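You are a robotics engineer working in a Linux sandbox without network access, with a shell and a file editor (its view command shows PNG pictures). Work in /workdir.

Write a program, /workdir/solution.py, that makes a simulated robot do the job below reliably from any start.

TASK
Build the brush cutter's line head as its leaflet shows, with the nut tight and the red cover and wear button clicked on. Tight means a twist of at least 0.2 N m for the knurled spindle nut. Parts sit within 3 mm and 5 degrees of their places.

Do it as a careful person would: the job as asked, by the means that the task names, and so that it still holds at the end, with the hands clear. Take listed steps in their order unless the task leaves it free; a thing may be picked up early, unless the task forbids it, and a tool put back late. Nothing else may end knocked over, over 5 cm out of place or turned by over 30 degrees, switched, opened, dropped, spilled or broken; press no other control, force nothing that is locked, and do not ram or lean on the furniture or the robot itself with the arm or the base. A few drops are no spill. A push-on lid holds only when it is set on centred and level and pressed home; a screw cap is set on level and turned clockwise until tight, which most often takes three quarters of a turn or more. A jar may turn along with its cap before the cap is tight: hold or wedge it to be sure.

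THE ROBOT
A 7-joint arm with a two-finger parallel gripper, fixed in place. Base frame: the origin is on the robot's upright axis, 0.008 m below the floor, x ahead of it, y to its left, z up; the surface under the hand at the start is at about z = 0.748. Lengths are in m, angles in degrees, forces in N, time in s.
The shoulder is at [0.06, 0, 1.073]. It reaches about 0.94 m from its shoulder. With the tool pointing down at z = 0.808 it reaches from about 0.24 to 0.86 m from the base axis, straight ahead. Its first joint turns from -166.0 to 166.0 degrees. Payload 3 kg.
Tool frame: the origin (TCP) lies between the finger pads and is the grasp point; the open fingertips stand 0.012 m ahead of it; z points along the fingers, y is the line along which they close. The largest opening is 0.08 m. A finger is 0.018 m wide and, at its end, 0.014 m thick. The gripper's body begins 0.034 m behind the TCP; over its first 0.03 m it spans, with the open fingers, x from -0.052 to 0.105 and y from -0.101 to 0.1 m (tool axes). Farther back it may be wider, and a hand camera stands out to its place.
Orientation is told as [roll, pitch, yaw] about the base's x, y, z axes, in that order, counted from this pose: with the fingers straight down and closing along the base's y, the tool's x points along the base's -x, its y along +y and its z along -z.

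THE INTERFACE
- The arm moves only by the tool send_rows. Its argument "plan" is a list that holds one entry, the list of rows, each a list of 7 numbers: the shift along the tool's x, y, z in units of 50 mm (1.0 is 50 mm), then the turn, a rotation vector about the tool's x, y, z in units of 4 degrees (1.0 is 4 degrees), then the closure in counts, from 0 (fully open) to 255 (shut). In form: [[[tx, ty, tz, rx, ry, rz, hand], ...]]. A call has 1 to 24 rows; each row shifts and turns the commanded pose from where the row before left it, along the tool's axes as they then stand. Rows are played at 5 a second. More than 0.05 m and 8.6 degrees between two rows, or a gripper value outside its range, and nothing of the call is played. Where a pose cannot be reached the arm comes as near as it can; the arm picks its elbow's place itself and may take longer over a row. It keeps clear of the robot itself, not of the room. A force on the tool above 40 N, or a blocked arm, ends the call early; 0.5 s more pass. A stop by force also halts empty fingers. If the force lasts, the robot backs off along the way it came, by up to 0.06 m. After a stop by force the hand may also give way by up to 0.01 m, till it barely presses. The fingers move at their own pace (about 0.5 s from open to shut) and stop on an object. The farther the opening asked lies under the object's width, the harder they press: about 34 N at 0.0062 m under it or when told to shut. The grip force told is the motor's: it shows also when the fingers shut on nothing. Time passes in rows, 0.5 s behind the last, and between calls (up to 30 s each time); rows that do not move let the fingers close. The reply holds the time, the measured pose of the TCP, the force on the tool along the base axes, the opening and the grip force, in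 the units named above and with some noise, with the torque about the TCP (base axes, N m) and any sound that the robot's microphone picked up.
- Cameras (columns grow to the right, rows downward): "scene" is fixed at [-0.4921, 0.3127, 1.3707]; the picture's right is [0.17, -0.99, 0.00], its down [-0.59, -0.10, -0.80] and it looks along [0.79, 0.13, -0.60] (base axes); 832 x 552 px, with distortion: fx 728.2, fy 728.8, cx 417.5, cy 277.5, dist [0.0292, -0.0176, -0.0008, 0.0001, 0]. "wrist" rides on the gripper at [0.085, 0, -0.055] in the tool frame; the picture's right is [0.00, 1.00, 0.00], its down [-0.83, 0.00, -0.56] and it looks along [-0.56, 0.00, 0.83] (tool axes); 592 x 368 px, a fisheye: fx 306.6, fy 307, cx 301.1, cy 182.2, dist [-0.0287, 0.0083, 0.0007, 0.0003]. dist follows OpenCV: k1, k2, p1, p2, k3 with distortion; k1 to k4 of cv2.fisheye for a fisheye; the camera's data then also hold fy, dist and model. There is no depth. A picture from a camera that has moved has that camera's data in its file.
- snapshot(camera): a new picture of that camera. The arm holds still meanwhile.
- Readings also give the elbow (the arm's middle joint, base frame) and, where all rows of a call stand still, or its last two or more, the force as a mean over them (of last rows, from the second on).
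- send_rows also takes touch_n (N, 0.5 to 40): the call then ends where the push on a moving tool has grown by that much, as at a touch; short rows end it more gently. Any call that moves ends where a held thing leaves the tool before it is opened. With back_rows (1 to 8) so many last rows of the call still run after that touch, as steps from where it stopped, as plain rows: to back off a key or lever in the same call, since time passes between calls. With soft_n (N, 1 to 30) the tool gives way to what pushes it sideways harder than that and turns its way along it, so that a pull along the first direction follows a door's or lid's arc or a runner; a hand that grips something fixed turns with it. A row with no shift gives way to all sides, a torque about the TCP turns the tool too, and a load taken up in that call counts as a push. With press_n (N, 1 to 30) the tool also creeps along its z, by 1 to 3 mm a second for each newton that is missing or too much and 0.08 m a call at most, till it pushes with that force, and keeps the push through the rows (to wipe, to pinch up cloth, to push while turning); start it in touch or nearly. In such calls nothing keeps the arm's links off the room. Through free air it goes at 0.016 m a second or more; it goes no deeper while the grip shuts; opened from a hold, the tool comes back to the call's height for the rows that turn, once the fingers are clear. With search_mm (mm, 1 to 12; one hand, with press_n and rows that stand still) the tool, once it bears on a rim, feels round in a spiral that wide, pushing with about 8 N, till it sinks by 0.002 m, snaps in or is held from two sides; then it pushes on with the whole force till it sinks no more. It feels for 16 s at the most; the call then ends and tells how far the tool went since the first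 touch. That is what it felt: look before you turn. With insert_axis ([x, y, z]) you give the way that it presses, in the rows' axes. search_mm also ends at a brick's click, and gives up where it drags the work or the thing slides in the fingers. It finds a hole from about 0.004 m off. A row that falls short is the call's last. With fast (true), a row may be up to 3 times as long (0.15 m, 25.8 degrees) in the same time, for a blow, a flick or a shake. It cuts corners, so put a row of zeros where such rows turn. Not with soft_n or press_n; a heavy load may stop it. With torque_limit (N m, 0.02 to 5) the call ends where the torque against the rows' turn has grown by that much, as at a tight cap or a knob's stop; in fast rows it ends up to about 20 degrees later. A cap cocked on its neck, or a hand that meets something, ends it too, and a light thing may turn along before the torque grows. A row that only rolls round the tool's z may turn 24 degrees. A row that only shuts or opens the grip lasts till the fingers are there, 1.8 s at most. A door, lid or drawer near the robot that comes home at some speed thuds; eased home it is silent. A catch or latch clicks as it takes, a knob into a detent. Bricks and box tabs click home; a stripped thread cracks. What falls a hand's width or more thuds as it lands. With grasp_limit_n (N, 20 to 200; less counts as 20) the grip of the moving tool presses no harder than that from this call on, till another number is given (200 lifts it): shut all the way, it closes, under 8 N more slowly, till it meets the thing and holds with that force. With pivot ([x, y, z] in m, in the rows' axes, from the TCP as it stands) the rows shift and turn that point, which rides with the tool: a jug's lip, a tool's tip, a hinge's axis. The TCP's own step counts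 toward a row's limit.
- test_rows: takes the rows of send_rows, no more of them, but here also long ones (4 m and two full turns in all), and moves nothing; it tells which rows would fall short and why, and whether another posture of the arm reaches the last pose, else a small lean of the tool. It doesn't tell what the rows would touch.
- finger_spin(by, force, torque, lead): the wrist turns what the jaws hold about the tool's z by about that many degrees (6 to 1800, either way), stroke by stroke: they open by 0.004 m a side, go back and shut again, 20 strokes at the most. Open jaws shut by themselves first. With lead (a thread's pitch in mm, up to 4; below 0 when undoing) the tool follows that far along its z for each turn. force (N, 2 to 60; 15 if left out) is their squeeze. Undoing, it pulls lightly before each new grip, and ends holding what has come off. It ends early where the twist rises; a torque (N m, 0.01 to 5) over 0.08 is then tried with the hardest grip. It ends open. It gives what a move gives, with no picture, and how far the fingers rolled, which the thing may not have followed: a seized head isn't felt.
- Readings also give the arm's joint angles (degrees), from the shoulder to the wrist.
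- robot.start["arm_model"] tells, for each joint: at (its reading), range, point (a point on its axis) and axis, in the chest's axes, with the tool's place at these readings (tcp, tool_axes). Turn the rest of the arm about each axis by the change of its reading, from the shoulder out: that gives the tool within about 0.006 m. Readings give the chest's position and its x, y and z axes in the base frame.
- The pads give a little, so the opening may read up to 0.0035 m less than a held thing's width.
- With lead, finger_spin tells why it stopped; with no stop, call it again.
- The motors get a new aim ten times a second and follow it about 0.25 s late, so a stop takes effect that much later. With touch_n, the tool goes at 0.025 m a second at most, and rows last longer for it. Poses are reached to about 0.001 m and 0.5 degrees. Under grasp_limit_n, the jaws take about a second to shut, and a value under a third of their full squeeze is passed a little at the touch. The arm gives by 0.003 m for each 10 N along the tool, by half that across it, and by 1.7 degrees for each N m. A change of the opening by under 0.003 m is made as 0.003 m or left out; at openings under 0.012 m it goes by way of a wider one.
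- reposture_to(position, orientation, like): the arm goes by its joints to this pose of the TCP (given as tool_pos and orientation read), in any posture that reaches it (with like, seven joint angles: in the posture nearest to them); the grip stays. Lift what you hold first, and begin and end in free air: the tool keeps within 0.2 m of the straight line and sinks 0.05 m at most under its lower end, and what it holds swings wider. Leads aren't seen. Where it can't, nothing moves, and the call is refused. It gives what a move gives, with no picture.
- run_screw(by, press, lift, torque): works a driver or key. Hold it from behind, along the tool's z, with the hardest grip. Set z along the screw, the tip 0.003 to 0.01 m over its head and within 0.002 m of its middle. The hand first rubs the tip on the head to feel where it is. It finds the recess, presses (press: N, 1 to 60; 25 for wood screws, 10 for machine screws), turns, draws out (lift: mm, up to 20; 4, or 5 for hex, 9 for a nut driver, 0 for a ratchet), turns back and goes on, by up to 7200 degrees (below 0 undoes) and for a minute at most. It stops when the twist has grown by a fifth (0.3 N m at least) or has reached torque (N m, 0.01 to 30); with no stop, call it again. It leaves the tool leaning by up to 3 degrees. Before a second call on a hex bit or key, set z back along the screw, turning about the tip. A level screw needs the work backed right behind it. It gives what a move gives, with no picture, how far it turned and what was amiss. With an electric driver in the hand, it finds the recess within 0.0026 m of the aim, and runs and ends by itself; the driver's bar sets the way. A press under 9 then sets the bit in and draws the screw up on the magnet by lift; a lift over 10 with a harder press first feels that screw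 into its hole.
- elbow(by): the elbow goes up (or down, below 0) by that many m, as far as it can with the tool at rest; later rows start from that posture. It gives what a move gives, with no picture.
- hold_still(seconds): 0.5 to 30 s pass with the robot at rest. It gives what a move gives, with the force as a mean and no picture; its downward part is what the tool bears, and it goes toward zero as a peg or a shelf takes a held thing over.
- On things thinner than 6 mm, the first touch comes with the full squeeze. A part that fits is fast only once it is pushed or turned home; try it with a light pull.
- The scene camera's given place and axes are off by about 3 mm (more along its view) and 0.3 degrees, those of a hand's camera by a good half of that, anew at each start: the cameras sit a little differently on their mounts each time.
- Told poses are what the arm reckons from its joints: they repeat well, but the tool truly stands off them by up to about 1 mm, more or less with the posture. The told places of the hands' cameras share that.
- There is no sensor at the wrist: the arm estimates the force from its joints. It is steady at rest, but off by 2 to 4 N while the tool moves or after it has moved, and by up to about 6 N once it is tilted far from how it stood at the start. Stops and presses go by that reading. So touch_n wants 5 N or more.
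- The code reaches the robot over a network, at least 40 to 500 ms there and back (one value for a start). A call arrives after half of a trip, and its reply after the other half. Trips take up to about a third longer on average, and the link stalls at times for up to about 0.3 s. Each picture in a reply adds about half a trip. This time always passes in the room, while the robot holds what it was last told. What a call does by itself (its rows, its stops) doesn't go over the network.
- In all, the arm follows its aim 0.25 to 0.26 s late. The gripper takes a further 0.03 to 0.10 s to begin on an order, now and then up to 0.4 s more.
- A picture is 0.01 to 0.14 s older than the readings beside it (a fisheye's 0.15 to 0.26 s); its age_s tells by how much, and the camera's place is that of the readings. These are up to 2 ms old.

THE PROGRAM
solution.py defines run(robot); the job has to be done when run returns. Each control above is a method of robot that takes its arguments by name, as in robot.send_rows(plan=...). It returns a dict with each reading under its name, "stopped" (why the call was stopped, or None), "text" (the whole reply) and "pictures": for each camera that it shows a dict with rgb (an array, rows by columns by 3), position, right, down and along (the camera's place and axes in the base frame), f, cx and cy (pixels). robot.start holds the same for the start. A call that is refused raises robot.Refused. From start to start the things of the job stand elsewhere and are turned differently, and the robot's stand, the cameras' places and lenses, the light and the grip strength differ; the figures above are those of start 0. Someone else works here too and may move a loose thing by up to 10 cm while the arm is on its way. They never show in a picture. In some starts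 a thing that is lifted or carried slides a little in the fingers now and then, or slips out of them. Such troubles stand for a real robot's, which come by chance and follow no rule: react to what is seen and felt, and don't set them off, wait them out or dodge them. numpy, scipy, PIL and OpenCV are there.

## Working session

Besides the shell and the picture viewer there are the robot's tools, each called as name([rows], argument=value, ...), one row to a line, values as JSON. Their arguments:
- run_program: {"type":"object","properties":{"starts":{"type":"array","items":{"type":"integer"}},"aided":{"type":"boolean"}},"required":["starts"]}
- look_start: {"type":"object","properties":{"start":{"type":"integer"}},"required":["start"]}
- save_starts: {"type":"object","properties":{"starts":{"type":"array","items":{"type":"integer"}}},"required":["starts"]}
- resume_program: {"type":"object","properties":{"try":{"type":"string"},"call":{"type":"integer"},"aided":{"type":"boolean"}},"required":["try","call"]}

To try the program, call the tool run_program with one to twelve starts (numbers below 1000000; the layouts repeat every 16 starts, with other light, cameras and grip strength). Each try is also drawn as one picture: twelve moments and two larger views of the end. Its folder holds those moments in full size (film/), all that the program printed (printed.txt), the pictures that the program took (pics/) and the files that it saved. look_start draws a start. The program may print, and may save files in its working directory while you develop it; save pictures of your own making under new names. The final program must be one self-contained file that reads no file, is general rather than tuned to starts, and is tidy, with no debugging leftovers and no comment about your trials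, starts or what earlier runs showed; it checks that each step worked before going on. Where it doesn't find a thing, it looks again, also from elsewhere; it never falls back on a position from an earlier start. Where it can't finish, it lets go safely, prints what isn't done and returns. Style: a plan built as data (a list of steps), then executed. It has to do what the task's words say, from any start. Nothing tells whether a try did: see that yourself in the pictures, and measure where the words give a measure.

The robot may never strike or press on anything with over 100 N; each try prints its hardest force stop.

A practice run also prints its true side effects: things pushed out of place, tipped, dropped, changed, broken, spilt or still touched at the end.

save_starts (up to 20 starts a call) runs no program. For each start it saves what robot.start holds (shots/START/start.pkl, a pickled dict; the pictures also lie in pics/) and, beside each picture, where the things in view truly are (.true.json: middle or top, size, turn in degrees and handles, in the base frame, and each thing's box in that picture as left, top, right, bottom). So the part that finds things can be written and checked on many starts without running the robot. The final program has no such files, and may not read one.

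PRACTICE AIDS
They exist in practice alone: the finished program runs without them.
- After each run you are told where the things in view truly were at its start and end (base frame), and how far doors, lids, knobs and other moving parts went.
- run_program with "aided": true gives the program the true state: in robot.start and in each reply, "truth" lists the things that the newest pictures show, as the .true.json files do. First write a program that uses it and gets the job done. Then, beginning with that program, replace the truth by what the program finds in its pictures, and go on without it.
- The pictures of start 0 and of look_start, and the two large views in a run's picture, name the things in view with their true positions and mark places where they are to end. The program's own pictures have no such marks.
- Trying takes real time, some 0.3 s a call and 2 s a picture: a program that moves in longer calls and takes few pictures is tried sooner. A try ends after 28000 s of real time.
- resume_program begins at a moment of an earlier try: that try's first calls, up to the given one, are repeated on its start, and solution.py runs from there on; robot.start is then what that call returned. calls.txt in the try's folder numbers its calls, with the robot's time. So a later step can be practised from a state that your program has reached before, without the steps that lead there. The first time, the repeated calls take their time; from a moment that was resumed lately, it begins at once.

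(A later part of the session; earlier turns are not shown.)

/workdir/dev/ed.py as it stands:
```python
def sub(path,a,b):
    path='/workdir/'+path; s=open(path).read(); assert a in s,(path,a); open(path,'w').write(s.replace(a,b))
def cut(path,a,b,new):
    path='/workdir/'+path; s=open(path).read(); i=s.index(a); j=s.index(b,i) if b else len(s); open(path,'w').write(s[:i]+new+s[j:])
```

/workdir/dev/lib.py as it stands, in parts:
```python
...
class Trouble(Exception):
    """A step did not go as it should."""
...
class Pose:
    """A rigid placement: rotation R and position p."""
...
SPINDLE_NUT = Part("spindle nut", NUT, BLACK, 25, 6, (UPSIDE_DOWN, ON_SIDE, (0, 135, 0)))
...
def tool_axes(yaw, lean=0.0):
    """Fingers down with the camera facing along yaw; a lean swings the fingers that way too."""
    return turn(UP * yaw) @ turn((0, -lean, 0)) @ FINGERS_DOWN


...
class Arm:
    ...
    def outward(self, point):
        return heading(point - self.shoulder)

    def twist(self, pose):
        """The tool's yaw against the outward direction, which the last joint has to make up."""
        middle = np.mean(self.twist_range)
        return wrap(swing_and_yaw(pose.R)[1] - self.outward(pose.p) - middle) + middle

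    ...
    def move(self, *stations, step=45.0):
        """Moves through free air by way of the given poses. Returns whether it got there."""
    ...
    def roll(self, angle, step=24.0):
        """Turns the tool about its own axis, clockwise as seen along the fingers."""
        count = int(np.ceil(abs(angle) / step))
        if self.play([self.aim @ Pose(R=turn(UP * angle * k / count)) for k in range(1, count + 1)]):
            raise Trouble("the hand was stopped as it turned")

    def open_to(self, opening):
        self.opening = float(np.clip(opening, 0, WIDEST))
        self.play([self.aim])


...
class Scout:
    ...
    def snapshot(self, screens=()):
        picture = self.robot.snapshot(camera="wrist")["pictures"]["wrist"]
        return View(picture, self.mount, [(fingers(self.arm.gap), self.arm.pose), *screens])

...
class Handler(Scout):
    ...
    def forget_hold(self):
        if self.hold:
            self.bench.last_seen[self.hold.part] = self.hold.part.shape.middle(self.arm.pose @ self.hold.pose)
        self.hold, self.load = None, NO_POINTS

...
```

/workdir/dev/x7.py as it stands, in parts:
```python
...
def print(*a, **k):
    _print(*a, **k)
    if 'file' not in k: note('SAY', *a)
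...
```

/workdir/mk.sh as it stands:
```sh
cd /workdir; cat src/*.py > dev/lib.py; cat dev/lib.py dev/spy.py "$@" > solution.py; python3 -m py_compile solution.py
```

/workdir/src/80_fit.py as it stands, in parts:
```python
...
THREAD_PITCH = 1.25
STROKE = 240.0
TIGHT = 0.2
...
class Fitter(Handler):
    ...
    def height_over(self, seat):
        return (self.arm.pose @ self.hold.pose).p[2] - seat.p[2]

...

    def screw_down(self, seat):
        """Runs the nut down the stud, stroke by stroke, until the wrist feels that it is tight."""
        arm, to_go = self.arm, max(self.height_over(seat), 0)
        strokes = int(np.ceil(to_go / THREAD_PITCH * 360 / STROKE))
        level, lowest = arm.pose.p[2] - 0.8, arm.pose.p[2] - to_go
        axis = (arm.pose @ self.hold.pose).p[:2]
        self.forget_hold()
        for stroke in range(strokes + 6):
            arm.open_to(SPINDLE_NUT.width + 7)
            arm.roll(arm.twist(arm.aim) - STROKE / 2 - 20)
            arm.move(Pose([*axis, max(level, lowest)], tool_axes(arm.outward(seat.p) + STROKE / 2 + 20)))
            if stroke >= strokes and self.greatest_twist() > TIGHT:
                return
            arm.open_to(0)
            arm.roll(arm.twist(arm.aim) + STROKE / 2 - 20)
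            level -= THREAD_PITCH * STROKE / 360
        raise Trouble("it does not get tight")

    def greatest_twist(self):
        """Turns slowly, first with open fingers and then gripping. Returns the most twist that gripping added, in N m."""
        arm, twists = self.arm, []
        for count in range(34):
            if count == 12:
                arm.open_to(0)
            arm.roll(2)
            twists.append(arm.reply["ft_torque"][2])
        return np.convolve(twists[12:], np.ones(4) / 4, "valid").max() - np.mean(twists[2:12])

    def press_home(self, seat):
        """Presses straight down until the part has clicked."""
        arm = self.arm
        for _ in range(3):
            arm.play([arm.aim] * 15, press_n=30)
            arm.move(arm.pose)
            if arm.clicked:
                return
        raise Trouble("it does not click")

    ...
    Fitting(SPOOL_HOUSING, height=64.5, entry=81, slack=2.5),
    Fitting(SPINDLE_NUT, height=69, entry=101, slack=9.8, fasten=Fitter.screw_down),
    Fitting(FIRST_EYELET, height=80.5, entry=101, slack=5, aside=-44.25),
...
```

View /workdir/runs/025_start100/film.png

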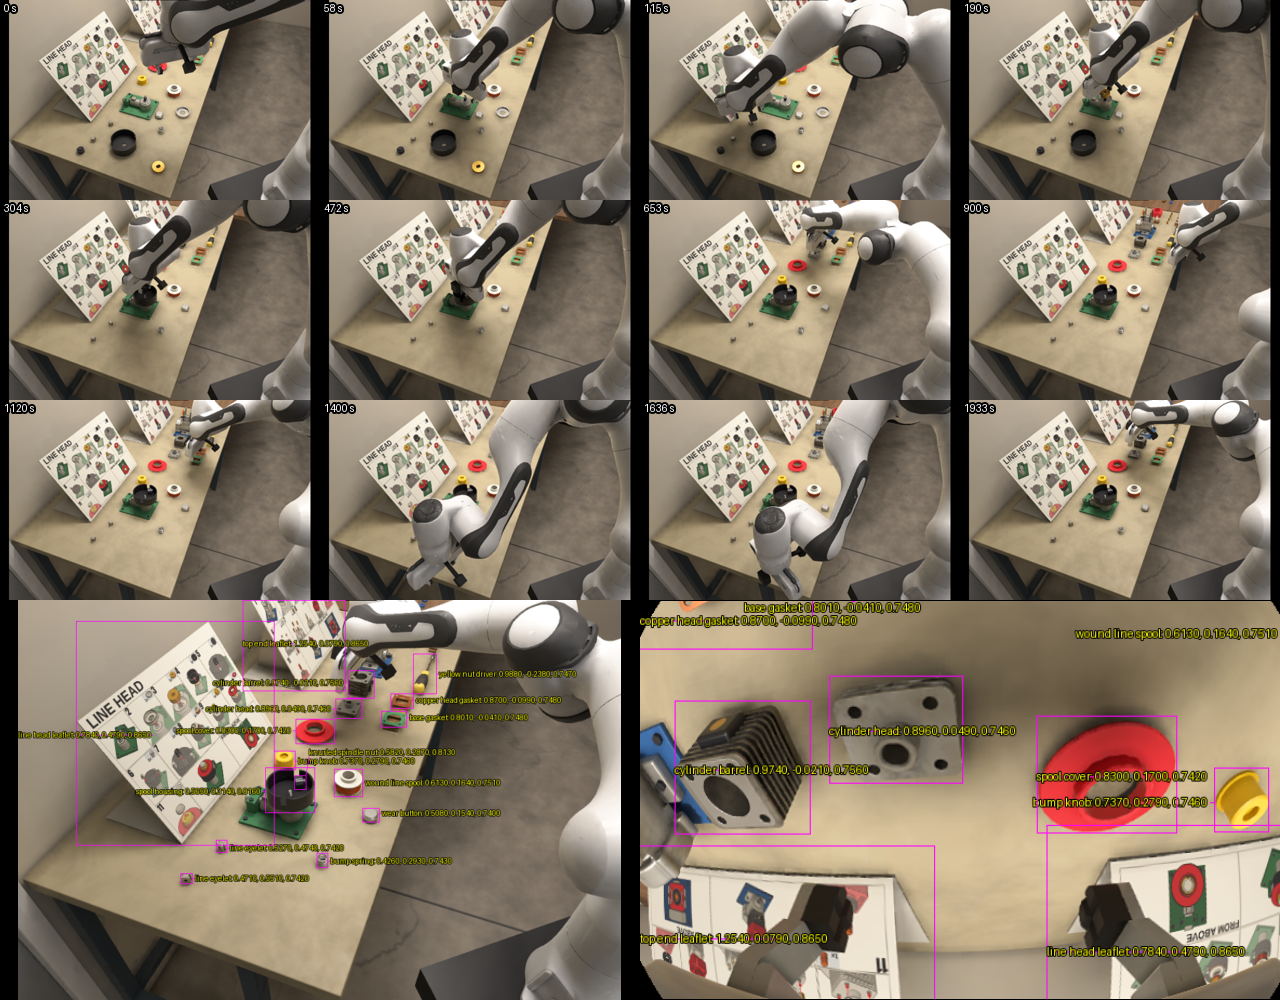

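```bash
cd /workdir && ls runs; for r in runs/0*; do echo -n "$r: "; awk '/^TAKE spindle nut/{f=1} /^INSPECT spindle nut/{f=0} f&&/^  (over|twist|slip|bias)/{printf "%s | ", $0}' $r/log.txt 2>/dev/null | sed 's/  */ /g' | cut -c1-330; echo; done | grep over
```

```text
002_start1
003_start0
005_start0
006_start0
006_start10
006_start3
006_start30
007_start0
008_start0
009_start0
009_start1
010_start0
011_start0
012_start0
012_start1
012_start2
012_start4
012_start5
012_start6
012_start7
012_start8
013_start0
013_start1
014_start0
014_start4
014_start5
015_start1
015_start2
015_start3
015_start4
015_start5
015_start6
016_start0
017_start0
018_start1
018_start3
018_start4
019_start10
019_start11
019_start12
019_start13
019_start14
019_start7
019_start8
019_start9
020_start0
020_start13
020_start5
020_start7
021_start1
021_start10
021_start14
021_start15
021_start2
021_start27
021_start3
021_start6
025_start100
runs/013_start0:  bias 36 0.69 [-0.68 0.28 0.45 -0. 0.01 0. ] true [ 0.1 -0.7 -0.3] 0 | slip 37 0.56 [ 0.35 -0.19 -0. 0. -0.1 -0. ] true [-0.2 -0.8 -0.8] 0 | over 7.5 [ 0.13 -0.73] | over 7.5 [ 0.13 -0.73] | over 7.5 [ 0.13 -0.73] | over 7.5 [ 0.13 -0.73] | over 7.5 [ 0.13 -0.73] | twist 0.41 | 
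runs/013_start1:  bias 46 0.64 [-0.6 0.66 0.06 0. 0.05 0. ] true [-0.3 1.3 -1.1] 0 | bias 51 0.63 [-0.12 0.57 -0.32 0. 0.06 -0. ] true [-1. 1.6 -1.1] 1 | slip 52 0.48 [-0.19 0.07 3.6 -0. -0. -0. ] true [0.1 0.4 2.1] 1 | over 7.1 [ 0.56 -0.66] | over 7.1 [ 0.56 -0.66] | over 7.1 [ 0.56 -0.66] | over 7.1 [ 0.56 -0.66] | over 7.1 [ 0.56 -0.66] | tw
runs/014_start0:  bias 40 0.68 [-0.29 0.45 0.01 0. 0.05 0. ] true [ 0. -0.6 -0.5] 0 | slip 41 0.56 [-0.03 -0.18 0.3 -0. -0.14 -0. ] true [-0.4 -0.8 -0.4] 0 | over 9.9 [0.17 0.15] | over 7.1 [ 0.21 -0.12] | twist 0.41 | 
runs/014_start4:  bias 36 0.70 [-0.61 0.32 0.17 0. 0.03 0. ] true [ 0.5 0.5 -1.2] 0 | slip 37 0.63 [ 0.14 -0.19 0.2 -0. -0.06 -0. ] true [ 0.3 0.2 -0.8] 0 | over 7.5 [0.44 0.67] | twist 0.45 | 
runs/014_start5:  bias 36 0.53 [-0.44 -0.13 0.27 0. -0.12 -0. ] true [ 0.2 -0.1 -0.9] 0 | slip 37 0.61 [-0.01 0.38 -0.01 -0. 0.11 0. ] true [ 0.7 0.4 -0.8] 0 | over 7.4 [-0.15 -0.28] | twist 0.44 | 
runs/015_start2:  bias 43 0.63 [-0.5 -0.04 0.1 0. 0.01 0. ] true [ 0.6 -0.6 -0.4] 0 | slip 44 0.49 [ 0.06 -0.15 0.52 0. -0.08 -0. ] true [ 0.1 -0.7 -0.8] 0 | over 7.4 [0.12 0.05] | twist 0.42 | 
runs/015_start4:  bias 38 0.72 [-0.48 -0.22 0.21 -0. 0.02 -0. ] true [-0.4 0.4 -1.1] 0 | slip 39 0.63 [ 0.01 0.34 3.38 0. -0.03 0. ] true [0.5 0.9 2.4] 0 | over 6.8 [-0.35 -0. ] | twist 0.43 | 
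runs/015_start5:  bias 38 0.51 [-0.47 -0.4 0.14 -0. -0.08 -0. ] true [ 0.5 0.1 -1.3] 0 | slip 39 0.60 [0.01 0.56 0.33 0. 0.05 0. ] true [ 0.3 0.5 -1.2] 0 | over 7.6 [-0.2 -0.1] | twist 0.36 | 
runs/018_start1:  bias 46 0.62 [ 0.32 0.98 -0.47 0. 0.16 -0. ] true [-0.4 1.6 -1.1] 0 | slip 47 0.51 [-0.64 0.21 0.54 -0. -0.23 0. ] true [-0.1 0.8 -1.7] 0 | over 7.1 [ 0.54 -0.62] | twist 0.35 | 
runs/018_start3:  bias 46 0.68 [-0.48 -0.2 0.43 -0. 0.07 -0. ] true [-0.1 0.5 -0.6] 0 | slip 47 0.55 [-0.01 0.41 0.4 -0. -0.12 0. ] true [-0.1 -0. -1.1] 0 | over 10.2 [-0.25 0.3 ] | over 6.8 [0.14 0.11] | twist 0.56 | 
runs/018_start4:  bias 45 0.71 [-0.48 0. 0.29 -0. 0.13 -0. ] true [ 0.3 0.5 -1.1] 0 | slip 46 0.63 [ 0.01 0.35 0.77 0. -0.15 0. ] true [ 0.5 1.1 -0.4] 0 | over 7.5 [ 0.15 -0.16] | twist 0.48 | 
runs/019_start10:  bias 48 0.66 [-0.47 0.12 0.39 -0. 0.14 0. ] true [ 0.5 -0.1 -0.4] 0 | slip 49 0.52 [ 0.04 0.24 -0.02 0. -0.16 0. ] true [ 0.4 -0.2 0.2] 0 | over 7.8 [ 0.24 -0.18] | twist 0.42 | 
runs/019_start11:  bias 38 0.66 [-0.36 0.2 0.24 0. 0.03 -0. ] true [ 0.6 -0.9 -1.2] 1 | slip 39 0.50 [-0.3 0.06 0.19 -0. -0.01 0. ] true [ 0.5 -1.1 -1.2] 1 | over 7.4 [-0.04 -0.08] | twist 0.31 | 
runs/019_start12:  bias 38 0.62 [-0.27 0.31 0.01 -0. 0.09 0. ] true [-0.3 -1.3 -1. ] 0 | bias 40 0.65 [-0.49 0.14 0.15 0. 0.08 -0. ] true [ 0.1 -0.7 -1.1] 0 | slip 41 0.49 [ 0.79 0.18 -0.24 -0. -0.12 0. ] true [ 0.3 -1. -1.1] 0 | over 7.3 [ 0.19 -0.03] | twist 0.37 | 
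runs/019_start13:  bias 38 0.68 [-0.61 -0.21 0.93 -0. -0.07 -0. ] true [ 0.4 -0.5 -0.5] 0 | slip 39 0.50 [ 0.17 0.17 -0.13 0. -0. 0. ] true [ 0.6 -0.7 -0.4] 0 | over 7.5 [0.05 0.16] | twist 0.32 | 
runs/019_start14:  bias 44 0.63 [-0.69 0.04 0.51 -0. 0.05 0. ] true [-1.5 -0.2 0.1] 0 | slip 45 0.51 [ 0.21 0.24 0.53 -0. -0.06 -0. ] true [-0.3 -1.7 -0.5] 0 | over 7.4 [ 0.21 -0.05] | twist 0.31 | 
runs/019_start7:  bias 36 0.69 [-0.53 0.44 -0.13 0. 0.19 0. ] true [-0.5 1.4 -0.9] 0 | slip 37 0.58 [ 0.29 -0.23 0.19 -0. -0.23 -0. ] true [-0.2 1.1 -0.9] 0 | over 9.9 [0.21 0.14] | over 7.4 [ 0. -0.55] | twist 0.33 | 
runs/019_start8:  bias 45 0.67 [-0.24 -0.23 0.26 0. 0.06 -0. ] true [ 0.4 -0.5 -0.2] 0 | slip 46 0.54 [ 0.06 0.76 0.21 0. -0.09 0. ] true [ 0.3 0.6 -0.5] 0 | over 7.5 [ 0.47 -0.16] | twist 0.62 | 
runs/019_start9:  bias 38 0.67 [-0.3 0.23 0.44 -0. -0.04 0. ] true [ 0.2 1. -1. ] 0 | slip 39 0.62 [ 0.3 -0.04 -0.14 -0. 0.02 -0. ] true [ 0.3 -0. -0.7] 0 | over 7.6 [0.22 0.12] | twist 0.36 | 
runs/021_start1:  bias 42 0.62 [ 0.32 0.88 -0.61 -0. 0.15 -0. ] true [-0.4 1.7 -1.1] 0 | slip 43 0.52 [-0.66 -0.04 0.7 0. -0.2 0. ] true [ 0.5 0.5 -1. ] 0 | over 10.0 [ 0.16 -0.07] | over 9.5 [-0.14 -0.48] | twist 0.37 | 
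runs/021_start10:  bias 42 0.60 [-0.48 0.24 0.83 0. 0.09 0. ] true [-0.3 0.2 -0.5] 0 | slip 43 0.51 [ 0.13 -0.24 0.21 -0. -0.1 -0. ] true [ 0. -0.1 -0.8] 0 | over 9.9 [-0.27 0.09] | over 7.2 [ 0.01 -0.05] | twist 0.42 | 
runs/021_start14:  bias 42 0.63 [-0.48 -0.08 0.44 0. 0.06 0. ] true [-1.1 0.1 -0.1] 0 | slip 43 0.54 [ 0. 0.37 0.29 -0. -0.04 -0. ] true [ 0.4 -1.2 -0.7] 0 | over 7.7 [ 0.25 -0.04] | twist 0.28 | 
runs/021_start15:  bias 42 0.63 [-0.33 0.19 0.08 0. 0.04 0. ] true [ 0.4 0.9 -0.1] 0 | slip 43 0.51 [ 0.02 -0.26 -0.25 -0. -0.09 -0. ] true [-0.4 0.6 -0.9] 0 | over 7.5 [0.13 0.12] | twist 0.38 | 
runs/021_start2:  bias 40 0.59 [-0.61 0.4 0.14 -0. -0.08 -0. ] true [ 0.1 -0.9 -0.4] 1 | slip 41 0.48 [ 0.4 0.38 -0.78 0. 0.07 0. ] true [-0. 0.4 -0.9] 1 | over 9.9 [-0.05 0.55] | over 7.1 [ 0.16 -0.15] | twist 0.37 | 
runs/021_start27:  bias 40 0.69 [-0.69 0.19 0.79 0. -0. 0. ] true [-0. 0.2 -0.5] 0 | slip 41 0.55 [ 0.03 0.07 0.08 -0. 0.02 -0. ] true [ 0.4 1.1 -0.6] 0 | over 7.5 [-0.2 0.28] | twist 0.37 | 
runs/021_start3:  bias 44 0.68 [-0.49 -0.13 0.47 -0. 0.1 -0. ] true [-0.2 0.5 -0.4] 0 | slip 45 0.57 [-0.02 0.19 0.06 0. -0.05 0. ] true [ 0.2 0.5 -1. ] 0 | over 7.4 [ 0.12 -0.16] | twist 0.49 | 
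runs/021_start6:  bias 60 0.61 [-0.61 0.38 0.47 -0. -0.02 -0. ] true [ 0.2 0.2 -0.5] 0 | slip 61 0.59 [ 0.14 -0.13 0.08 0. -0.02 0. ] true [-0.6 0.9 -0.8] 0 | over 7.2 [-0.07 0.17] | twist 0.30 | 
runs/025_start100:  bias 42 0.66 [-0.6 0.42 0.3 -0. 0.05 -0. ] true [-0.6 0.1 -0.7] 0 | slip 43 0.55 [ 0.24 0.26 -0.17 0. -0.05 0. ] true [-0.5 0.7 -0.6] 0 | over 10.7 [0.22 0.38] | over 9.7 [-0.25 -0.15] | twist 0.24 | 
```

```bash
cd /workdir && cat dev/util.py dev/ed.py; ls runs/025_start100/pics | sed -n 80,100p; ls runs/025_start100/film
```

```text
import sys,pickle,json,glob,time; sys.path.insert(0,'/workdir/dev')
from lib import *
np.set_printoptions(precision=2,suppress=True,linewidth=170)
SH={'grass cup':CUP,'drive plate':PLATE,'spool housing':HOUSING,'line eyelet':EYELET,'bump spring':SPRING,'wound line spool':SPOOL,'bump knob':KNOB,'knurled spindle nut':NUT,'spool cover':COVER,'wear button':BUTTON,'head':GEAR_HEAD}
def overlay(view,shape,pose,size=360,pad=1.25,text='',dots=True):
    pts,uv,n=view.edges(shape,pose)
    al=view.project(pose.apply(shape.points))
    c=(al.max(0)+al.min(0))/2; h=(al.max(0)-al.min(0)).max()/2*pad; s=size/2/h
    M=np.array([[-s,0,size/2+s*c[0]],[0,-s,size/2+s*c[1]]])
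    if view.picture['model']!='fisheye': M=np.array([[s,0,size/2-s*c[0]],[0,s,size/2-s*c[1]]])
    im=cv2.warpAffine(view.rgb[...,::-1].copy(),M,(size,size),flags=cv2.INTER_CUBIC)
    im=(255*(im/255)**.7).astype('uint8')
    if dots:
      for q in uv@M[:,:2].T+M[:,2]: cv2.circle(im,(int(q[0]*16),int(q[1]*16)),12,(255,255,0),-1,cv2.LINE_AA,4)
    cv2.putText(im,text,(3,14),0,.45,(0,0,255),1,cv2.LINE_AA)
    return im
def montage(T,n,path='/workdir/pics/a.png'):
    T=list(T)+[np.zeros_like(T[0])]*(-len(T)%n)
    cv2.imwrite(path,np.vstack([np.hstack(T[i:i+n]) for i in range(0,len(T),n)]))
def joint(items,mount,reaches=(8,6,4,3,2,2,2),ms=(2,2,2,.2,.2,.2)):
    # items: [shape,pose,views]
    for reach in reaches:
        A=[];b=[];w=[];n=len(items)
        for i,(s,p,V) in enumerate(items):
            for v in V:
                v.remount(mount); r,o,ww=edge_equations(s,p,v,reach)
                a=np.zeros((len(o),6*n+6)); a[:,6*i:6*i+6]=r[:,:6]; a[:,-6:]=r[:,6:]; A.append(a);b.append(o);w.append(ww)
        x=robust_solve(np.vstack(A),np.concatenate(b),np.concatenate(w),reach,[10,10,10,1e-3,1e-3,5]*n+list(ms),np.r_[np.zeros(6*n),mount])
        mount=mount+x[-6:]
        for i,it in enumerate(items): it[1]=it[1].nudged(x[6*i:6*i+6])
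    for s,p,V in items:
        for v in V: v.remount(mount)
    return mount
def dims(s,obs,reach=2.5):
    # obs: list of (pose, view); per-edge outward and height offsets
    for pi,pr in enumerate(s.prisms):
        for z,word in ((pr.z0,'foot'),(pr.z1,'top'),(None,'side')):
            if word not in pr.edges: continue
            A=[];b=[];w=[]
            for p,v in obs:
                pts,uv,n=v.edges(s,p)
                if not len(pts): continue
                q=pts-[pr.x,pr.y,0]; r=np.hypot(q[:,0],q[:,1])
                zz=(abs(q[:,2]-z)<1e-6) if z is not None else (q[:,2]>pr.z0+.1)&(q[:,2]<pr.z1-.1)
                ins=(abs(q[:,0])<pr.hx+1e-6)&(abs(q[:,1])<pr.hy+1e-6)&(r<pr.r+1e-6)
                onr=abs(r-pr.radius(q[:,2]))<1e-6; onx=abs(abs(q[:,0])-pr.hx)<1e-6; ony=abs(abs(q[:,1])-pr.hy)<1e-6
                k=zz&ins&(onr|onx|ony)
                if not k.any(): continue
                D=[q*[1,1,0]/(r[:,None]+1e-9)*onr[:,None],np.sign(q)*[1,0,0]*onx[:,None],np.sign(q)*[0,1,0]*ony[:,None],np.tile(UP,(len(q),1))]
                a=np.array([((v.project(p.apply(pts+.01*d))-uv)*n).sum(1)/.01 for d in D]).T
                o,ww=v.nearest_edges(uv,n,reach); A.append(a[k]);b.append(o[k]);w.append(ww[k])
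            if not A: continue
            A,b,w=np.vstack(A),np.concatenate(b),np.concatenate(w)
            x=robust_solve(A,b,w,reach,[2]*4,np.zeros(4)); e=b-A@x
            print('   prism %d %-4s z=%s r=%.1f hx=%.1f hy=%.1f: dr,dx,dy,dz'%(pi,word,z,pr.radius(z or pr.z0),pr.hx%999,pr.hy%999),x,'n',len(b),'w %.2f mad %.2f'%(w.mean(),np.median(abs(e[w>.2])) if (w>.2).any() else -1))
def truth(s):
    return [t for t in json.load(open(f'/workdir/shots/{s}/pics/000_scene.true.json'))['things'] if t['name'] in SH]
def survey(path):
    d=pickle.load(open(path+'/survey.pkl','rb'))
    b=Bench(); b.head=Pose(*d['head']); b.leaflet=Pose(*d['leaflet'])
    return b,[View(p,d['mount'],[(fingers(80),Pose(pp,R))]) for p,pp,R in d['views']]
def sub(path,a,b):
    path='/workdir/'+path; s=open(path).read(); assert a in s,(path,a); open(path,'w').write(s.replace(a,b))
def cut(path,a,b,new):
    path='/workdir/'+path; s=open(path).read(); i=s.index(a); j=s.index(b,i) if b else len(s); open(path,'w').write(s[:i]+new+s[j:])
147_wrist.png
154_wrist.json
154_wrist.png
156_wrist.json
156_wrist.png
160_wrist.json
160_wrist.png
164_wrist.json
164_wrist.png
168_wrist.json
168_wrist.png
284_wrist.json
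284_wrist.png
286_wrist.json
286_wrist.png
290_wrist.json
290_wrist.png
293_wrist.json
293_wrist.png
295_wrist.json
295_wrist.png
00_0s.png
01_58s.png
02_115s.png
03_190s.png
04_304s.png
05_472s.png
06_653s.png
07_900s.png
08_1120s.png
09_1400s.png
10_1636s.png
11_1933s.png
```

```bash
cd /workdir && sed -n 140,150p runs/025_start100/calls.txt | cut -c1-200; cat > solution.py <<'E'
import numpy as np
def run(robot):
    def show(tag):
        r=robot.snapshot(camera='wrist')
        print(tag,[(t['name'],t['centre'],t['tilt']) for t in r['truth'] if 'nut' in t['name'] or 'hous' in t['name']])
    print(robot.start['tool_pos'],robot.start['finger_gap'])
    show('held')
    r=robot.send_rows(plan=[[[0,0,0,0,0,0,153]]]); print(r['text'][-300:])
    show('open')
    r=robot.send_rows(plan=[[[0,0,0,0,0,-6,153]]*3])
    show('rolled')
    r=robot.send_rows(plan=[[[0,0,0,0,0,-6,153]]*3])
    show('rolled')
E
```

```text
140 304.5 s send_rows
141 306.1 s send_rows
142 310.3 s send_rows
143 311.6 s send_rows
144 313.3 s send_rows
145 314.9 s send_rows
146 317.0 s send_rows
147 318.2 s send_rows
148 319.5 s send_rows
149 322.4 s send_rows
150 323.7 s send_rows
```

resume_program(try="025_start100", call=144, aided=true)

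```text
start 100: the program ran to its end; ended at 320 s after 7 calls; force stops 0; side effects: none; picture: runs/026_start100/film.png
truly, at the start (base frame, m): grass cup middle [0.487, 0.174, 0.738], turned -179.0 degrees; drive plate middle [0.279, 0.356, 0.738], turned -85.0 degrees; spool housing middle [0.412, 0.446, 0.75], turned -104.0 degrees; line eyelet middle [0.527, 0.474, 0.742], turned -59.0 degrees; line eyelet middle [0.471, 0.551, 0.742], turned 159.0 degrees; bump spring middle [0.426, 0.293, 0.743], turned 97.0 degrees; wound line spool middle [0.613, 0.164, 0.751], turned 66.0 degrees; bump knob middle [0.737, 0.279, 0.746], turned -157.0 degrees; knurled spindle nut middle [0.437, 0.602, 0.743], turned 138.0 degrees; spool cover middle [0.83, 0.17, 0.742], turned -158.0 degrees; wear button middle [0.505, 0.273, 0.74], turned 122.0 degrees
truly, at the end (base frame, m): spool housing middle [0.564, 0.314, 0.815], turned 142.0 degrees; line eyelet middle [0.527, 0.474, 0.742], turned -59.0 degrees; line eyelet middle [0.471, 0.551, 0.742], turned 159.0 degrees; bump spring middle [0.426, 0.293, 0.743], turned 97.0 degrees; wound line spool middle [0.613, 0.164, 0.751], turned 66.0 degrees; bump knob middle [0.737, 0.279, 0.746], turned -157.0 degrees; knurled spindle nut middle [0.564, 0.314, 0.82], turned 107.0 degrees; wear button middle [0.508, 0.154, 0.74], turned 102.0 degrees; line head leaflet middle [0.784, 0.479, 0.865], turned -42.0 degrees; base gasket middle [0.801, -0.041, 0.748], turned -40.0 degrees
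[0.5635, 0.3143, 0.8287] 0.0246
held [('spool housing', [0.564, 0.314, 0.815], 0), ('knurled spindle nut', [0.564, 0.315, 0.822], 0)]
5, 0.32, -0.09]
finger_gap: 0.0317
gripper_force: 0.1
joint angles: [31.5, 28.8, 0.4, 117.6, -0.6, 33.5, 2.8]
elbow: [0.2511, 0.118, 1.31]
joints allow a turn about the tool's z of: [150.0, -250.0]
chest position: [-0.0, 0.0001, 1.0731]
chest axes: [[1.0, 0.0, 0.0], [0.0, 1.0, 0.0], [0.0, 0.0, 1.0]]
open [('spool housing', [0.564, 0.314, 0.815], 0), ('knurled spindle nut', [0.564, 0.314, 0.82], 0)]
rolled [('spool housing', [0.564, 0.314, 0.815], 0), ('knurled spindle nut', [0.564, 0.314, 0.82], 0)]
rolled [('spool housing', [0.564, 0.314, 0.815], 0), ('knurled spindle nut', [0.564, 0.314, 0.82], 0)]
```

```bash
cd /workdir && cat > solution.py <<'E'
import numpy as np
def run(robot):
    def show(tag):
        r=robot.snapshot(camera='wrist')
        print(tag,[(t['name'],t['centre'],t['tilt']) for t in r['truth'] if 'nut' in t['name'] or 'hous' in t['name']])
    print(robot.start['tool_pos'],robot.start['finger_gap'])
    show('now')
E
```

```text
(no output)
```

resume_program(try="025_start100", call=145, aided=true)

```text
start 100: the program ran to its end; ended at 316 s after 1 calls; force stops 0; side effects: none; picture: runs/027_start100/film.png
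truly, at the start (base frame, m): grass cup middle [0.487, 0.174, 0.738], turned -179.0 degrees; drive plate middle [0.279, 0.356, 0.738], turned -85.0 degrees; spool housing middle [0.412, 0.446, 0.75], turned -104.0 degrees; line eyelet middle [0.527, 0.474, 0.742], turned -59.0 degrees; line eyelet middle [0.471, 0.551, 0.742], turned 159.0 degrees; bump spring middle [0.426, 0.293, 0.743], turned 97.0 degrees; wound line spool middle [0.613, 0.164, 0.751], turned 66.0 degrees; bump knob middle [0.737, 0.279, 0.746], turned -157.0 degrees; knurled spindle nut middle [0.437, 0.602, 0.743], turned 138.0 degrees; spool cover middle [0.83, 0.17, 0.742], turned -158.0 degrees; wear button middle [0.505, 0.273, 0.74], turned 122.0 degrees
truly, at the end (base frame, m): spool housing middle [0.564, 0.314, 0.815], turned 142.0 degrees; line eyelet middle [0.527, 0.474, 0.742], turned -59.0 degrees; line eyelet middle [0.471, 0.551, 0.742], turned 159.0 degrees; bump spring middle [0.426, 0.293, 0.743], turned 97.0 degrees; wound line spool middle [0.613, 0.164, 0.751], turned 66.0 degrees; bump knob middle [0.737, 0.279, 0.746], turned -157.0 degrees; knurled spindle nut middle [0.54, 0.298, 0.813], turned 146.0 degrees; spool cover middle [0.83, 0.17, 0.742], turned -158.0 degrees; wear button middle [0.508, 0.154, 0.74], turned 102.0 degrees; line head leaflet middle [0.784, 0.479, 0.865], turned -42.0 degrees; cylinder head middle [0.896, 0.049, 0.746], turned -40.0 degrees; base gasket middle [0.801, -0.041, 0.748], turned -40.0 degrees
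[0.5636, 0.3143, 0.8288] 0.0317
now [('spool housing', [0.564, 0.314, 0.815], 0), ('knurled spindle nut', [0.54, 0.298, 0.813], 137)]
```

resume_program(try="025_start100", call=147, aided=true)

```text
start 100: the program ran to its end; ended at 319 s after 1 calls; force stops 0; side effects: line head nut is still touched; picture: runs/028_start100/film.png
truly, at the start (base frame, m): grass cup middle [0.487, 0.174, 0.738], turned -179.0 degrees; drive plate middle [0.279, 0.356, 0.738], turned -85.0 degrees; spool housing middle [0.412, 0.446, 0.75], turned -104.0 degrees; line eyelet middle [0.527, 0.474, 0.742], turned -59.0 degrees; line eyelet middle [0.471, 0.551, 0.742], turned 159.0 degrees; bump spring middle [0.426, 0.293, 0.743], turned 97.0 degrees; wound line spool middle [0.613, 0.164, 0.751], turned 66.0 degrees; bump knob middle [0.737, 0.279, 0.746], turned -157.0 degrees; knurled spindle nut middle [0.437, 0.602, 0.743], turned 138.0 degrees; spool cover middle [0.83, 0.17, 0.742], turned -158.0 degrees; wear button middle [0.505, 0.273, 0.74], turned 122.0 degrees
truly, at the end (base frame, m): spool housing middle [0.565, 0.314, 0.815], turned 146.0 degrees; line eyelet middle [0.527, 0.474, 0.742], turned -59.0 degrees; line eyelet middle [0.471, 0.551, 0.742], turned 159.0 degrees; bump spring middle [0.426, 0.293, 0.743], turned 97.0 degrees; wound line spool middle [0.613, 0.164, 0.751], turned 66.0 degrees; bump knob middle [0.737, 0.279, 0.746], turned -157.0 degrees; knurled spindle nut middle [0.583, 0.288, 0.813], turned -128.0 degrees; wear button middle [0.508, 0.154, 0.74], turned 102.0 degrees; line head leaflet middle [0.784, 0.479, 0.865], turned -42.0 degrees; base gasket middle [0.801, -0.041, 0.748], turned -40.0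 degrees
[0.5632, 0.3142, 0.8283] 0.0317
now [('spool housing', [0.565, 0.314, 0.815], 1), ('knurled spindle nut', [0.583, 0.288, 0.813], 135)]
```

```bash
cd /workdir/dev && python3 - <<'E'
from ed import *
cut('src/80_fit.py','    def screw_down(self, seat):','    def press_home(self, seat):','''    def screw_down(self, seat):
        """Starts the nut on its thread, then runs it down, stroke by stroke, until the wrist feels that it is tight."""
        arm, to_go = self.arm, max(self.height_over(seat), 0)
        strokes = int(np.ceil(to_go / THREAD_PITCH * 360 / STROKE))
        level, lowest = arm.pose.p[2] - 0.8, arm.pose.p[2] - to_go
        axis = (arm.pose @ self.hold.pose).p[:2]
        arm.roll(max(arm.twist(arm.aim) - STROKE_END, 1), step=12)
        self.forget_hold()
        for stroke in range(strokes + 6):
            arm.open_to(SPINDLE_NUT.width + 7)
            arm.roll(arm.twist(arm.aim) - STROKE_END - STROKE)
            arm.move(Pose([*axis, max(level, lowest)], tool_axes(arm.outward(seat.p) + STROKE_END + STROKE)))
            if stroke >= strokes and self.greatest_twist() > TIGHT:
                return
            self.grip_nut()
            arm.roll(arm.twist(arm.aim) - STROKE_END)
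            level -= THREAD_PITCH * STROKE / 360
        raise Trouble("it does not get tight")

    def grip_nut(self):
        self.arm.open_to(0)
        if abs(self.arm.gap - SPINDLE_NUT.width) > 2.5:
            raise Trouble("it has come off the stud")

    def greatest_twist(self):
        """Turns slowly, first with open fingers and then gripping. Returns the most twist that gripping added, in N m."""
        arm, twists = self.arm, []
        for count in range(34):
            if count == 12:
                self.grip_nut()
            arm.roll(2)
            twists.append(arm.reply["ft_torque"][2])
        return np.convolve(twists[12:], np.ones(4) / 4, "valid").max() - np.mean(twists[2:12])

''')
sub('src/80_fit.py','slack=9.8','slack=8.7')
E
cd .. && sh mk.sh dev/x7.py; rm -rf runs/026* runs/027* runs/028*
```

```text
(no output)
```

run_program(starts=[100,101,102,103,104,105,106,107], aided=true)

```text
start 100: the program ran to its end; ended at 368 s after 161 calls; force stops 0; side effects: line head nut is still touched; picture: runs/029_start100/film.png
truly, at the start (base frame, m): grass cup middle [0.487, 0.174, 0.738], turned -179.0 degrees; drive plate middle [0.279, 0.356, 0.738], turned -85.0 degrees; spool housing middle [0.412, 0.446, 0.75], turned -104.0 degrees; line eyelet middle [0.527, 0.474, 0.742], turned -59.0 degrees; line eyelet middle [0.471, 0.551, 0.742], turned 159.0 degrees; bump spring middle [0.426, 0.293, 0.743], turned 97.0 degrees; wound line spool middle [0.613, 0.164, 0.751], turned 66.0 degrees; bump knob middle [0.737, 0.279, 0.746], turned -157.0 degrees; knurled spindle nut middle [0.437, 0.602, 0.743], turned 138.0 degrees; spool cover middle [0.83, 0.17, 0.742], turned -158.0 degrees; wear button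 middle [0.505, 0.273, 0.74], turned 122.0 degrees
truly, at the end (base frame, m): spool housing middle [0.564, 0.314, 0.815], turned 141.0 degrees; line eyelet middle [0.527, 0.474, 0.742], turned -59.0 degrees; line eyelet middle [0.471, 0.551, 0.742], turned 159.0 degrees; bump spring middle [0.426, 0.293, 0.743], turned 97.0 degrees; wound line spool middle [0.613, 0.164, 0.751], turned 66.0 degrees; bump knob middle [0.737, 0.279, 0.746], turned -157.0 degrees; knurled spindle nut middle [0.564, 0.314, 0.82], turned 106.0 degrees; spool cover middle [0.83, 0.17, 0.742], turned -158.0 degrees; wear button middle [0.507, 0.155, 0.74], turned 102.0 degrees; line head leaflet middle [0.784, 0.479, 0.865], turned -42.0 degrees; cylinder head middle [0.896, 0.049, 0.746], turned -40.0 degrees; base gasket middle [0.801, -0.041, 0.748], turned -40.0 degrees
Trying to fit the drive plate: the fingers did not get hold of it.
CRASH

start 101: the program ran to its end; ended at 271 s after 136 calls; force stops 0; side effects: line head nut is still touched; picture: runs/029_start101/film.png
truly, at the start (base frame, m): grass cup middle [0.341, 0.344, 0.744], turned 157.0 degrees; drive plate middle [0.501, 0.57, 0.744], turned 41.0 degrees; spool housing middle [0.432, 0.403, 0.756], turned -137.0 degrees; line eyelet middle [0.68, 0.121, 0.747], turned 82.0 degrees; line eyelet middle [0.517, 0.195, 0.747], turned 62.0 degrees; bump spring middle [0.633, -0.025, 0.748], turned 108.0 degrees; wound line spool middle [0.596, 0.148, 0.757], turned -146.0 degrees; bump knob middle [0.443, 0.152, 0.752], turned 146.0 degrees; knurled spindle nut middle [0.455, 0.291, 0.749], turned -145.0 degrees; spool cover middle [0.719, 0.021, 0.748], turned -151.0 degrees;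 wear button middle [0.662, 0.205, 0.745], turned 73.0 degrees
truly, at the end (base frame, m): spool housing middle [0.56, 0.252, 0.821], turned 136.0 degrees; line eyelet middle [0.68, 0.121, 0.747], turned 82.0 degrees; line eyelet middle [0.528, 0.084, 0.747], turned 82.0 degrees; bump spring middle [0.633, -0.025, 0.748], turned 108.0 degrees; wound line spool middle [0.596, 0.148, 0.757], turned -146.0 degrees; bump knob middle [0.443, 0.152, 0.752], turned 146.0 degrees; knurled spindle nut middle [0.56, 0.252, 0.825], turned -141.0 degrees; spool cover middle [0.719, 0.021, 0.748], turned -151.0 degrees; wear button middle [0.662, 0.205, 0.745], turned 73.0 degrees; line head leaflet middle [0.751, 0.449, 0.871], turned -52.0 degrees; cylinder head middle [0.862, -0.047, 0.752], turned -46.0 degrees; base gasket middle [0.758, -0.127, 0.754], turned -46.0 degrees
truly, parts that move: door lever turns from 0 (shut) to 40 (open) degrees: -0 at the start, -0 to -0 on the way, -0 at the end
CRASH

start 102: the program ran to its end; ended at 269 s after 140 calls; force stops 0; side effects: line head nut is still touched; picture: runs/029_start102/film.png
truly, at the start (base frame, m): grass cup middle [0.455, 0.18, 0.738], turned -143.0 degrees; drive plate middle [0.416, 0.334, 0.738], turned -23.0 degrees; spool housing middle [0.481, 0.438, 0.75], turned -162.0 degrees; line eyelet middle [0.752, 0.313, 0.742], turned -114.0 degrees; line eyelet middle [0.312, 0.395, 0.742], turned -73.0 degrees; bump spring middle [0.524, 0.145, 0.743], turned 103.0 degrees; wound line spool middle [0.747, 0.166, 0.751], turned 137.0 degrees; bump knob middle [0.568, 0.094, 0.746], turned -38.0 degrees; knurled spindle nut middle [0.568, 0.376, 0.743], turned -171.0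 degrees; spool cover middle [0.78, 0.024, 0.742], turned -149.0 degrees; wear button middle [0.498, 0.261, 0.74], turned -36.0 degrees
truly, at the end (base frame, m): spool housing middle [0.602, 0.266, 0.815], turned 131.0 degrees; line eyelet middle [0.66, 0.106, 0.742], turned -108.0 degrees; line eyelet middle [0.312, 0.395, 0.742], turned -73.0 degrees; bump spring middle [0.524, 0.145, 0.743], turned 103.0 degrees; wound line spool middle [0.747, 0.166, 0.751], turned 137.0 degrees; bump knob middle [0.568, 0.094, 0.746], turned -38.0 degrees; knurled spindle nut middle [0.602, 0.265, 0.819], turned -109.0 degrees; spool cover middle [0.78, 0.024, 0.742], turned -149.0 degrees; wear button middle [0.498, 0.261, 0.74], turned -36.0 degrees; line head leaflet middle [0.797, 0.476, 0.865], turned -55.0 degrees; cylinder head middle [0.884, -0.053, 0.746], turned -50.0 degrees; base gasket middle [0.775, -0.126, 0.748], turned -50.0 degrees
CRASH

start 103: the program ran to its end; ended at 238 s after 121 calls; force stops 0; side effects: line head nut is still touched; picture: runs/029_start103/film.png
truly, at the start (base frame, m): grass cup middle [0.236, 0.441, 0.737], turned -87.0 degrees; drive plate middle [0.408, 0.353, 0.737], turned 54.0 degrees; spool housing middle [0.392, 0.535, 0.749], turned -57.0 degrees; line eyelet middle [0.286, 0.489, 0.74], turned 169.0 degrees; line eyelet middle [0.572, 0.274, 0.74], turned -164.0 degrees; bump spring middle [0.445, 0.428, 0.741], turned -139.0 degrees; wound line spool middle [0.686, 0.169, 0.75], turned 161.0 degrees; bump knob middle [0.654, 0.292, 0.745], turned -34.0 degrees; knurled spindle nut middle [0.479, 0.596, 0.742], turned -113.0 degrees; spool cover middle [0.792, 0.235, 0.741],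 turned -30.0 degrees; wear button middle [0.703, 0.374, 0.738], turned 103.0 degrees
truly, at the end (base frame, m): spool housing middle [0.553, 0.388, 0.814], turned -40.0 degrees; line eyelet middle [0.286, 0.489, 0.74], turned 169.0 degrees; line eyelet middle [0.572, 0.274, 0.74], turned -164.0 degrees; bump spring middle [0.445, 0.428, 0.741], turned -139.0 degrees; wound line spool middle [0.686, 0.169, 0.75], turned 161.0 degrees; bump knob middle [0.654, 0.292, 0.745], turned -34.0 degrees; knurled spindle nut middle [0.553, 0.387, 0.818], turned -123.0 degrees; spool cover middle [0.792, 0.235, 0.741], turned -30.0 degrees; wear button middle [0.703, 0.374, 0.738], turned 103.0 degrees; line head leaflet middle [0.726, 0.58, 0.864], turned -39.0 degrees; cylinder head middle [0.887, 0.124, 0.745], turned -40.0 degrees; base gasket middle [0.793, 0.034, 0.747], turned -40.0 degrees
CRASH

start 104: the program ran to its end; ended at 390 s after 179 calls; force stops 0; side effects: line head nut is still touched; picture: runs/029_start104/film.png
truly, at the start (base frame, m): grass cup middle [0.096, 0.552, 0.743], turned -94.0 degrees; drive plate middle [0.007, 0.37, 0.743], turned 83.0 degrees; spool housing middle [0.12, 0.428, 0.755], turned -5.0 degrees; line eyelet middle [0.344, 0.658, 0.746], turned 19.0 degrees; line eyelet middle [0.016, 0.629, 0.746], turned 66.0 degrees; bump spring middle [0.412, 0.6, 0.747], turned 53.0 degrees; wound line spool middle [0.513, 0.353, 0.756], turned -54.0 degrees; bump knob middle [0.202, 0.58, 0.751], turned 86.0 degrees; knurled spindle nut middle [0.478, 0.569, 0.748], turned -117.0 degrees; spool cover middle [0.353, 0.386, 0.747], turned -170.0 degrees; wear button middle [0.472, 0.452, 0.744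], turned 95.0 degrees
truly, at the end (base frame, m): spool housing middle [0.305, 0.52, 0.82], turned -4.0 degrees; line eyelet middle [0.112, 0.616, 0.746], turned 175.0 degrees; line eyelet middle [0.016, 0.629, 0.746], turned 66.0 degrees; bump spring middle [0.412, 0.6, 0.747], turned 53.0 degrees; wound line spool middle [0.513, 0.353, 0.756], turned -54.0 degrees; bump knob middle [0.202, 0.58, 0.751], turned 86.0 degrees; knurled spindle nut middle [0.305, 0.519, 0.824], turned -101.0 degrees; spool cover middle [0.353, 0.386, 0.747], turned -170.0 degrees; wear button middle [0.472, 0.452, 0.744], turned 95.0 degrees; line head leaflet middle [0.357, 0.797, 0.869], turned -10.0 degrees; cylinder head middle [0.729, 0.493, 0.751], turned -5.0 degrees
CRASH

start 105: the program ran to its end; ended at 269 s after 129 calls; force stops 0; side effects: line head nut is still touched; picture: runs/029_start105/film.png
truly, at the start (base frame, m): grass cup middle [0.393, 0.398, 0.752], turned -129.0 degrees; drive plate middle [0.092, 0.62, 0.752], turned -52.0 degrees; spool housing middle [0.091, 0.477, 0.764], turned -35.0 degrees; line eyelet middle [-0.008, 0.409, 0.755], turned -35.0 degrees; line eyelet middle [0.115, 0.765, 0.755], turned 153.0 degrees; bump spring middle [0.202, 0.464, 0.756], turned -48.0 degrees; wound line spool middle [0.431, 0.525, 0.765], turned 154.0 degrees; bump knob middle [0.267, 0.466, 0.76], turned -81.0 degrees; knurled spindle nut middle [0.192, 0.533, 0.757], turned 87.0 degrees; spool cover middle [0.57, 0.571, 0.756], turned 168.0 degrees; wear button middle [0.492, 0.415, 0.753], turned 62.0 degrees
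truly, at the end (base frame, m): spool housing middle [0.295, 0.578, 0.829], turned -4.0 degrees; line eyelet middle [-0.008, 0.409, 0.755], turned -35.0 degrees; line eyelet middle [0.115, 0.765, 0.755], turned 153.0 degrees; bump spring middle [0.202, 0.464, 0.756], turned -48.0 degrees; wound line spool middle [0.431, 0.525, 0.765], turned 154.0 degrees; bump knob middle [0.267, 0.466, 0.76], turned -81.0 degrees; knurled spindle nut middle [0.295, 0.578, 0.833], turned 92.0 degrees; spool cover middle [0.57, 0.571, 0.756], turned 168.0 degrees; wear button middle [0.492, 0.415, 0.753], turned 62.0 degrees; line head leaflet middle [0.389, 0.817, 0.878], turned -6.0 degrees; cylinder head middle [0.72, 0.562, 0.76], turned -3.0 degrees
CRASH

start 106: the program ran to its end; ended at 259 s after 139 calls; force stops 0; side effects: line head nut is still touched; picture: runs/029_start106/film.png
truly, at the start (base frame, m): grass cup middle [0.438, 0.259, 0.747], turned 97.0 degrees; drive plate middle [0.328, 0.269, 0.747], turned 130.0 degrees; spool housing middle [0.414, 0.427, 0.759], turned -78.0 degrees; line eyelet middle [0.317, 0.466, 0.751], turned 125.0 degrees; line eyelet middle [0.205, 0.282, 0.751], turned -172.0 degrees; bump spring middle [0.548, 0.356, 0.752], turned 65.0 degrees; wound line spool middle [0.5, 0.074, 0.76], turned 142.0 degrees; bump knob middle [0.645, 0.07, 0.755], turned -49.0 degrees; knurled spindle nut middle [0.365, 0.212, 0.752], turned -168.0 degrees; spool cover middle [0.778, 0.03, 0.751], turned 150.0 degrees; wear button middle [0.619, 0.157, 0.749], turned -146.0 degrees
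truly, at the end (base frame, m): spool housing middle [0.525, 0.225, 0.824], turned -46.0 degrees; line eyelet middle [0.317, 0.466, 0.751], turned 125.0 degrees; line eyelet middle [0.205, 0.282, 0.751], turned -172.0 degrees; bump spring middle [0.696, 0.17, 0.752], turned 5.0 degrees; wound line spool middle [0.5, 0.074, 0.76], turned 142.0 degrees; bump knob middle [0.645, 0.07, 0.755], turned -49.0 degrees; knurled spindle nut middle [0.525, 0.225, 0.829], turned -172.0 degrees; spool cover middle [0.778, 0.03, 0.751], turned 150.0 degrees; wear button middle [0.619, 0.157, 0.749], turned -146.0 degrees; line head leaflet middle [0.757, 0.38, 0.874], turned -39.0 degrees; cylinder head middle [0.834, -0.068, 0.755], turned -45.0 degrees
CRASH

start 107: the program ran to its end; ended at 313 s after 150 calls; force stops 0; side effects: line head nut is still touched; picture: runs/029_start107/film.png
truly, at the start (base frame, m): grass cup middle [0.126, 0.637, 0.737], turned -66.0 degrees; drive plate middle [-0.015, 0.721, 0.737], turned -175.0 degrees; spool housing middle [0.093, 0.477, 0.749], turned -26.0 degrees; line eyelet middle [0.239, 0.461, 0.74], turned -93.0 degrees; line eyelet middle [0.044, 0.771, 0.74], turned 128.0 degrees; bump spring middle [0.37, 0.498, 0.741], turned -51.0 degrees; wound line spool middle [0.452, 0.627, 0.75], turned 119.0 degrees; bump knob middle [0.405, 0.39, 0.745], turned -128.0 degrees; knurled spindle nut middle [0.083, 0.38, 0.742], turned 27.0 degrees; spool cover middle [0.525, 0.5, 0.741], turned -173.0 degrees; wear button middle [0.325, 0.409, 0.738], turned 124.0 degrees; base gasket middle [0.668, 0.41, 0.747], turned 0.0 degrees; cylinder head middle [0.683, 0.54, 0.745], turned 0.0 degrees; copper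 head gasket middle [0.758, 0.41, 0.746], turned 0.0 degrees
truly, at the end (base frame, m): spool housing middle [0.258, 0.529, 0.814], turned 1.0 degrees; line eyelet middle [0.098, 0.59, 0.74], turned -132.0 degrees; line eyelet middle [0.017, 0.61, 0.74], turned 162.0 degrees; bump spring middle [0.37, 0.498, 0.741], turned -51.0 degrees; wound line spool middle [0.452, 0.627, 0.75], turned 119.0 degrees; bump knob middle [0.405, 0.39, 0.745], turned -128.0 degrees; knurled spindle nut middle [0.258, 0.529, 0.818], turned 7.0 degrees; spool cover middle [0.525, 0.5, 0.741], turned -173.0 degrees; wear button middle [0.325, 0.409, 0.738], turned 124.0 degrees; line head leaflet middle [0.295, 0.808, 0.864], turned -2.0 degrees; cylinder head middle [0.683, 0.54, 0.745], turned 0.0 degrees; base gasket middle [0.668, 0.41, 0.747], turned 0.0 degrees
CRASH
```

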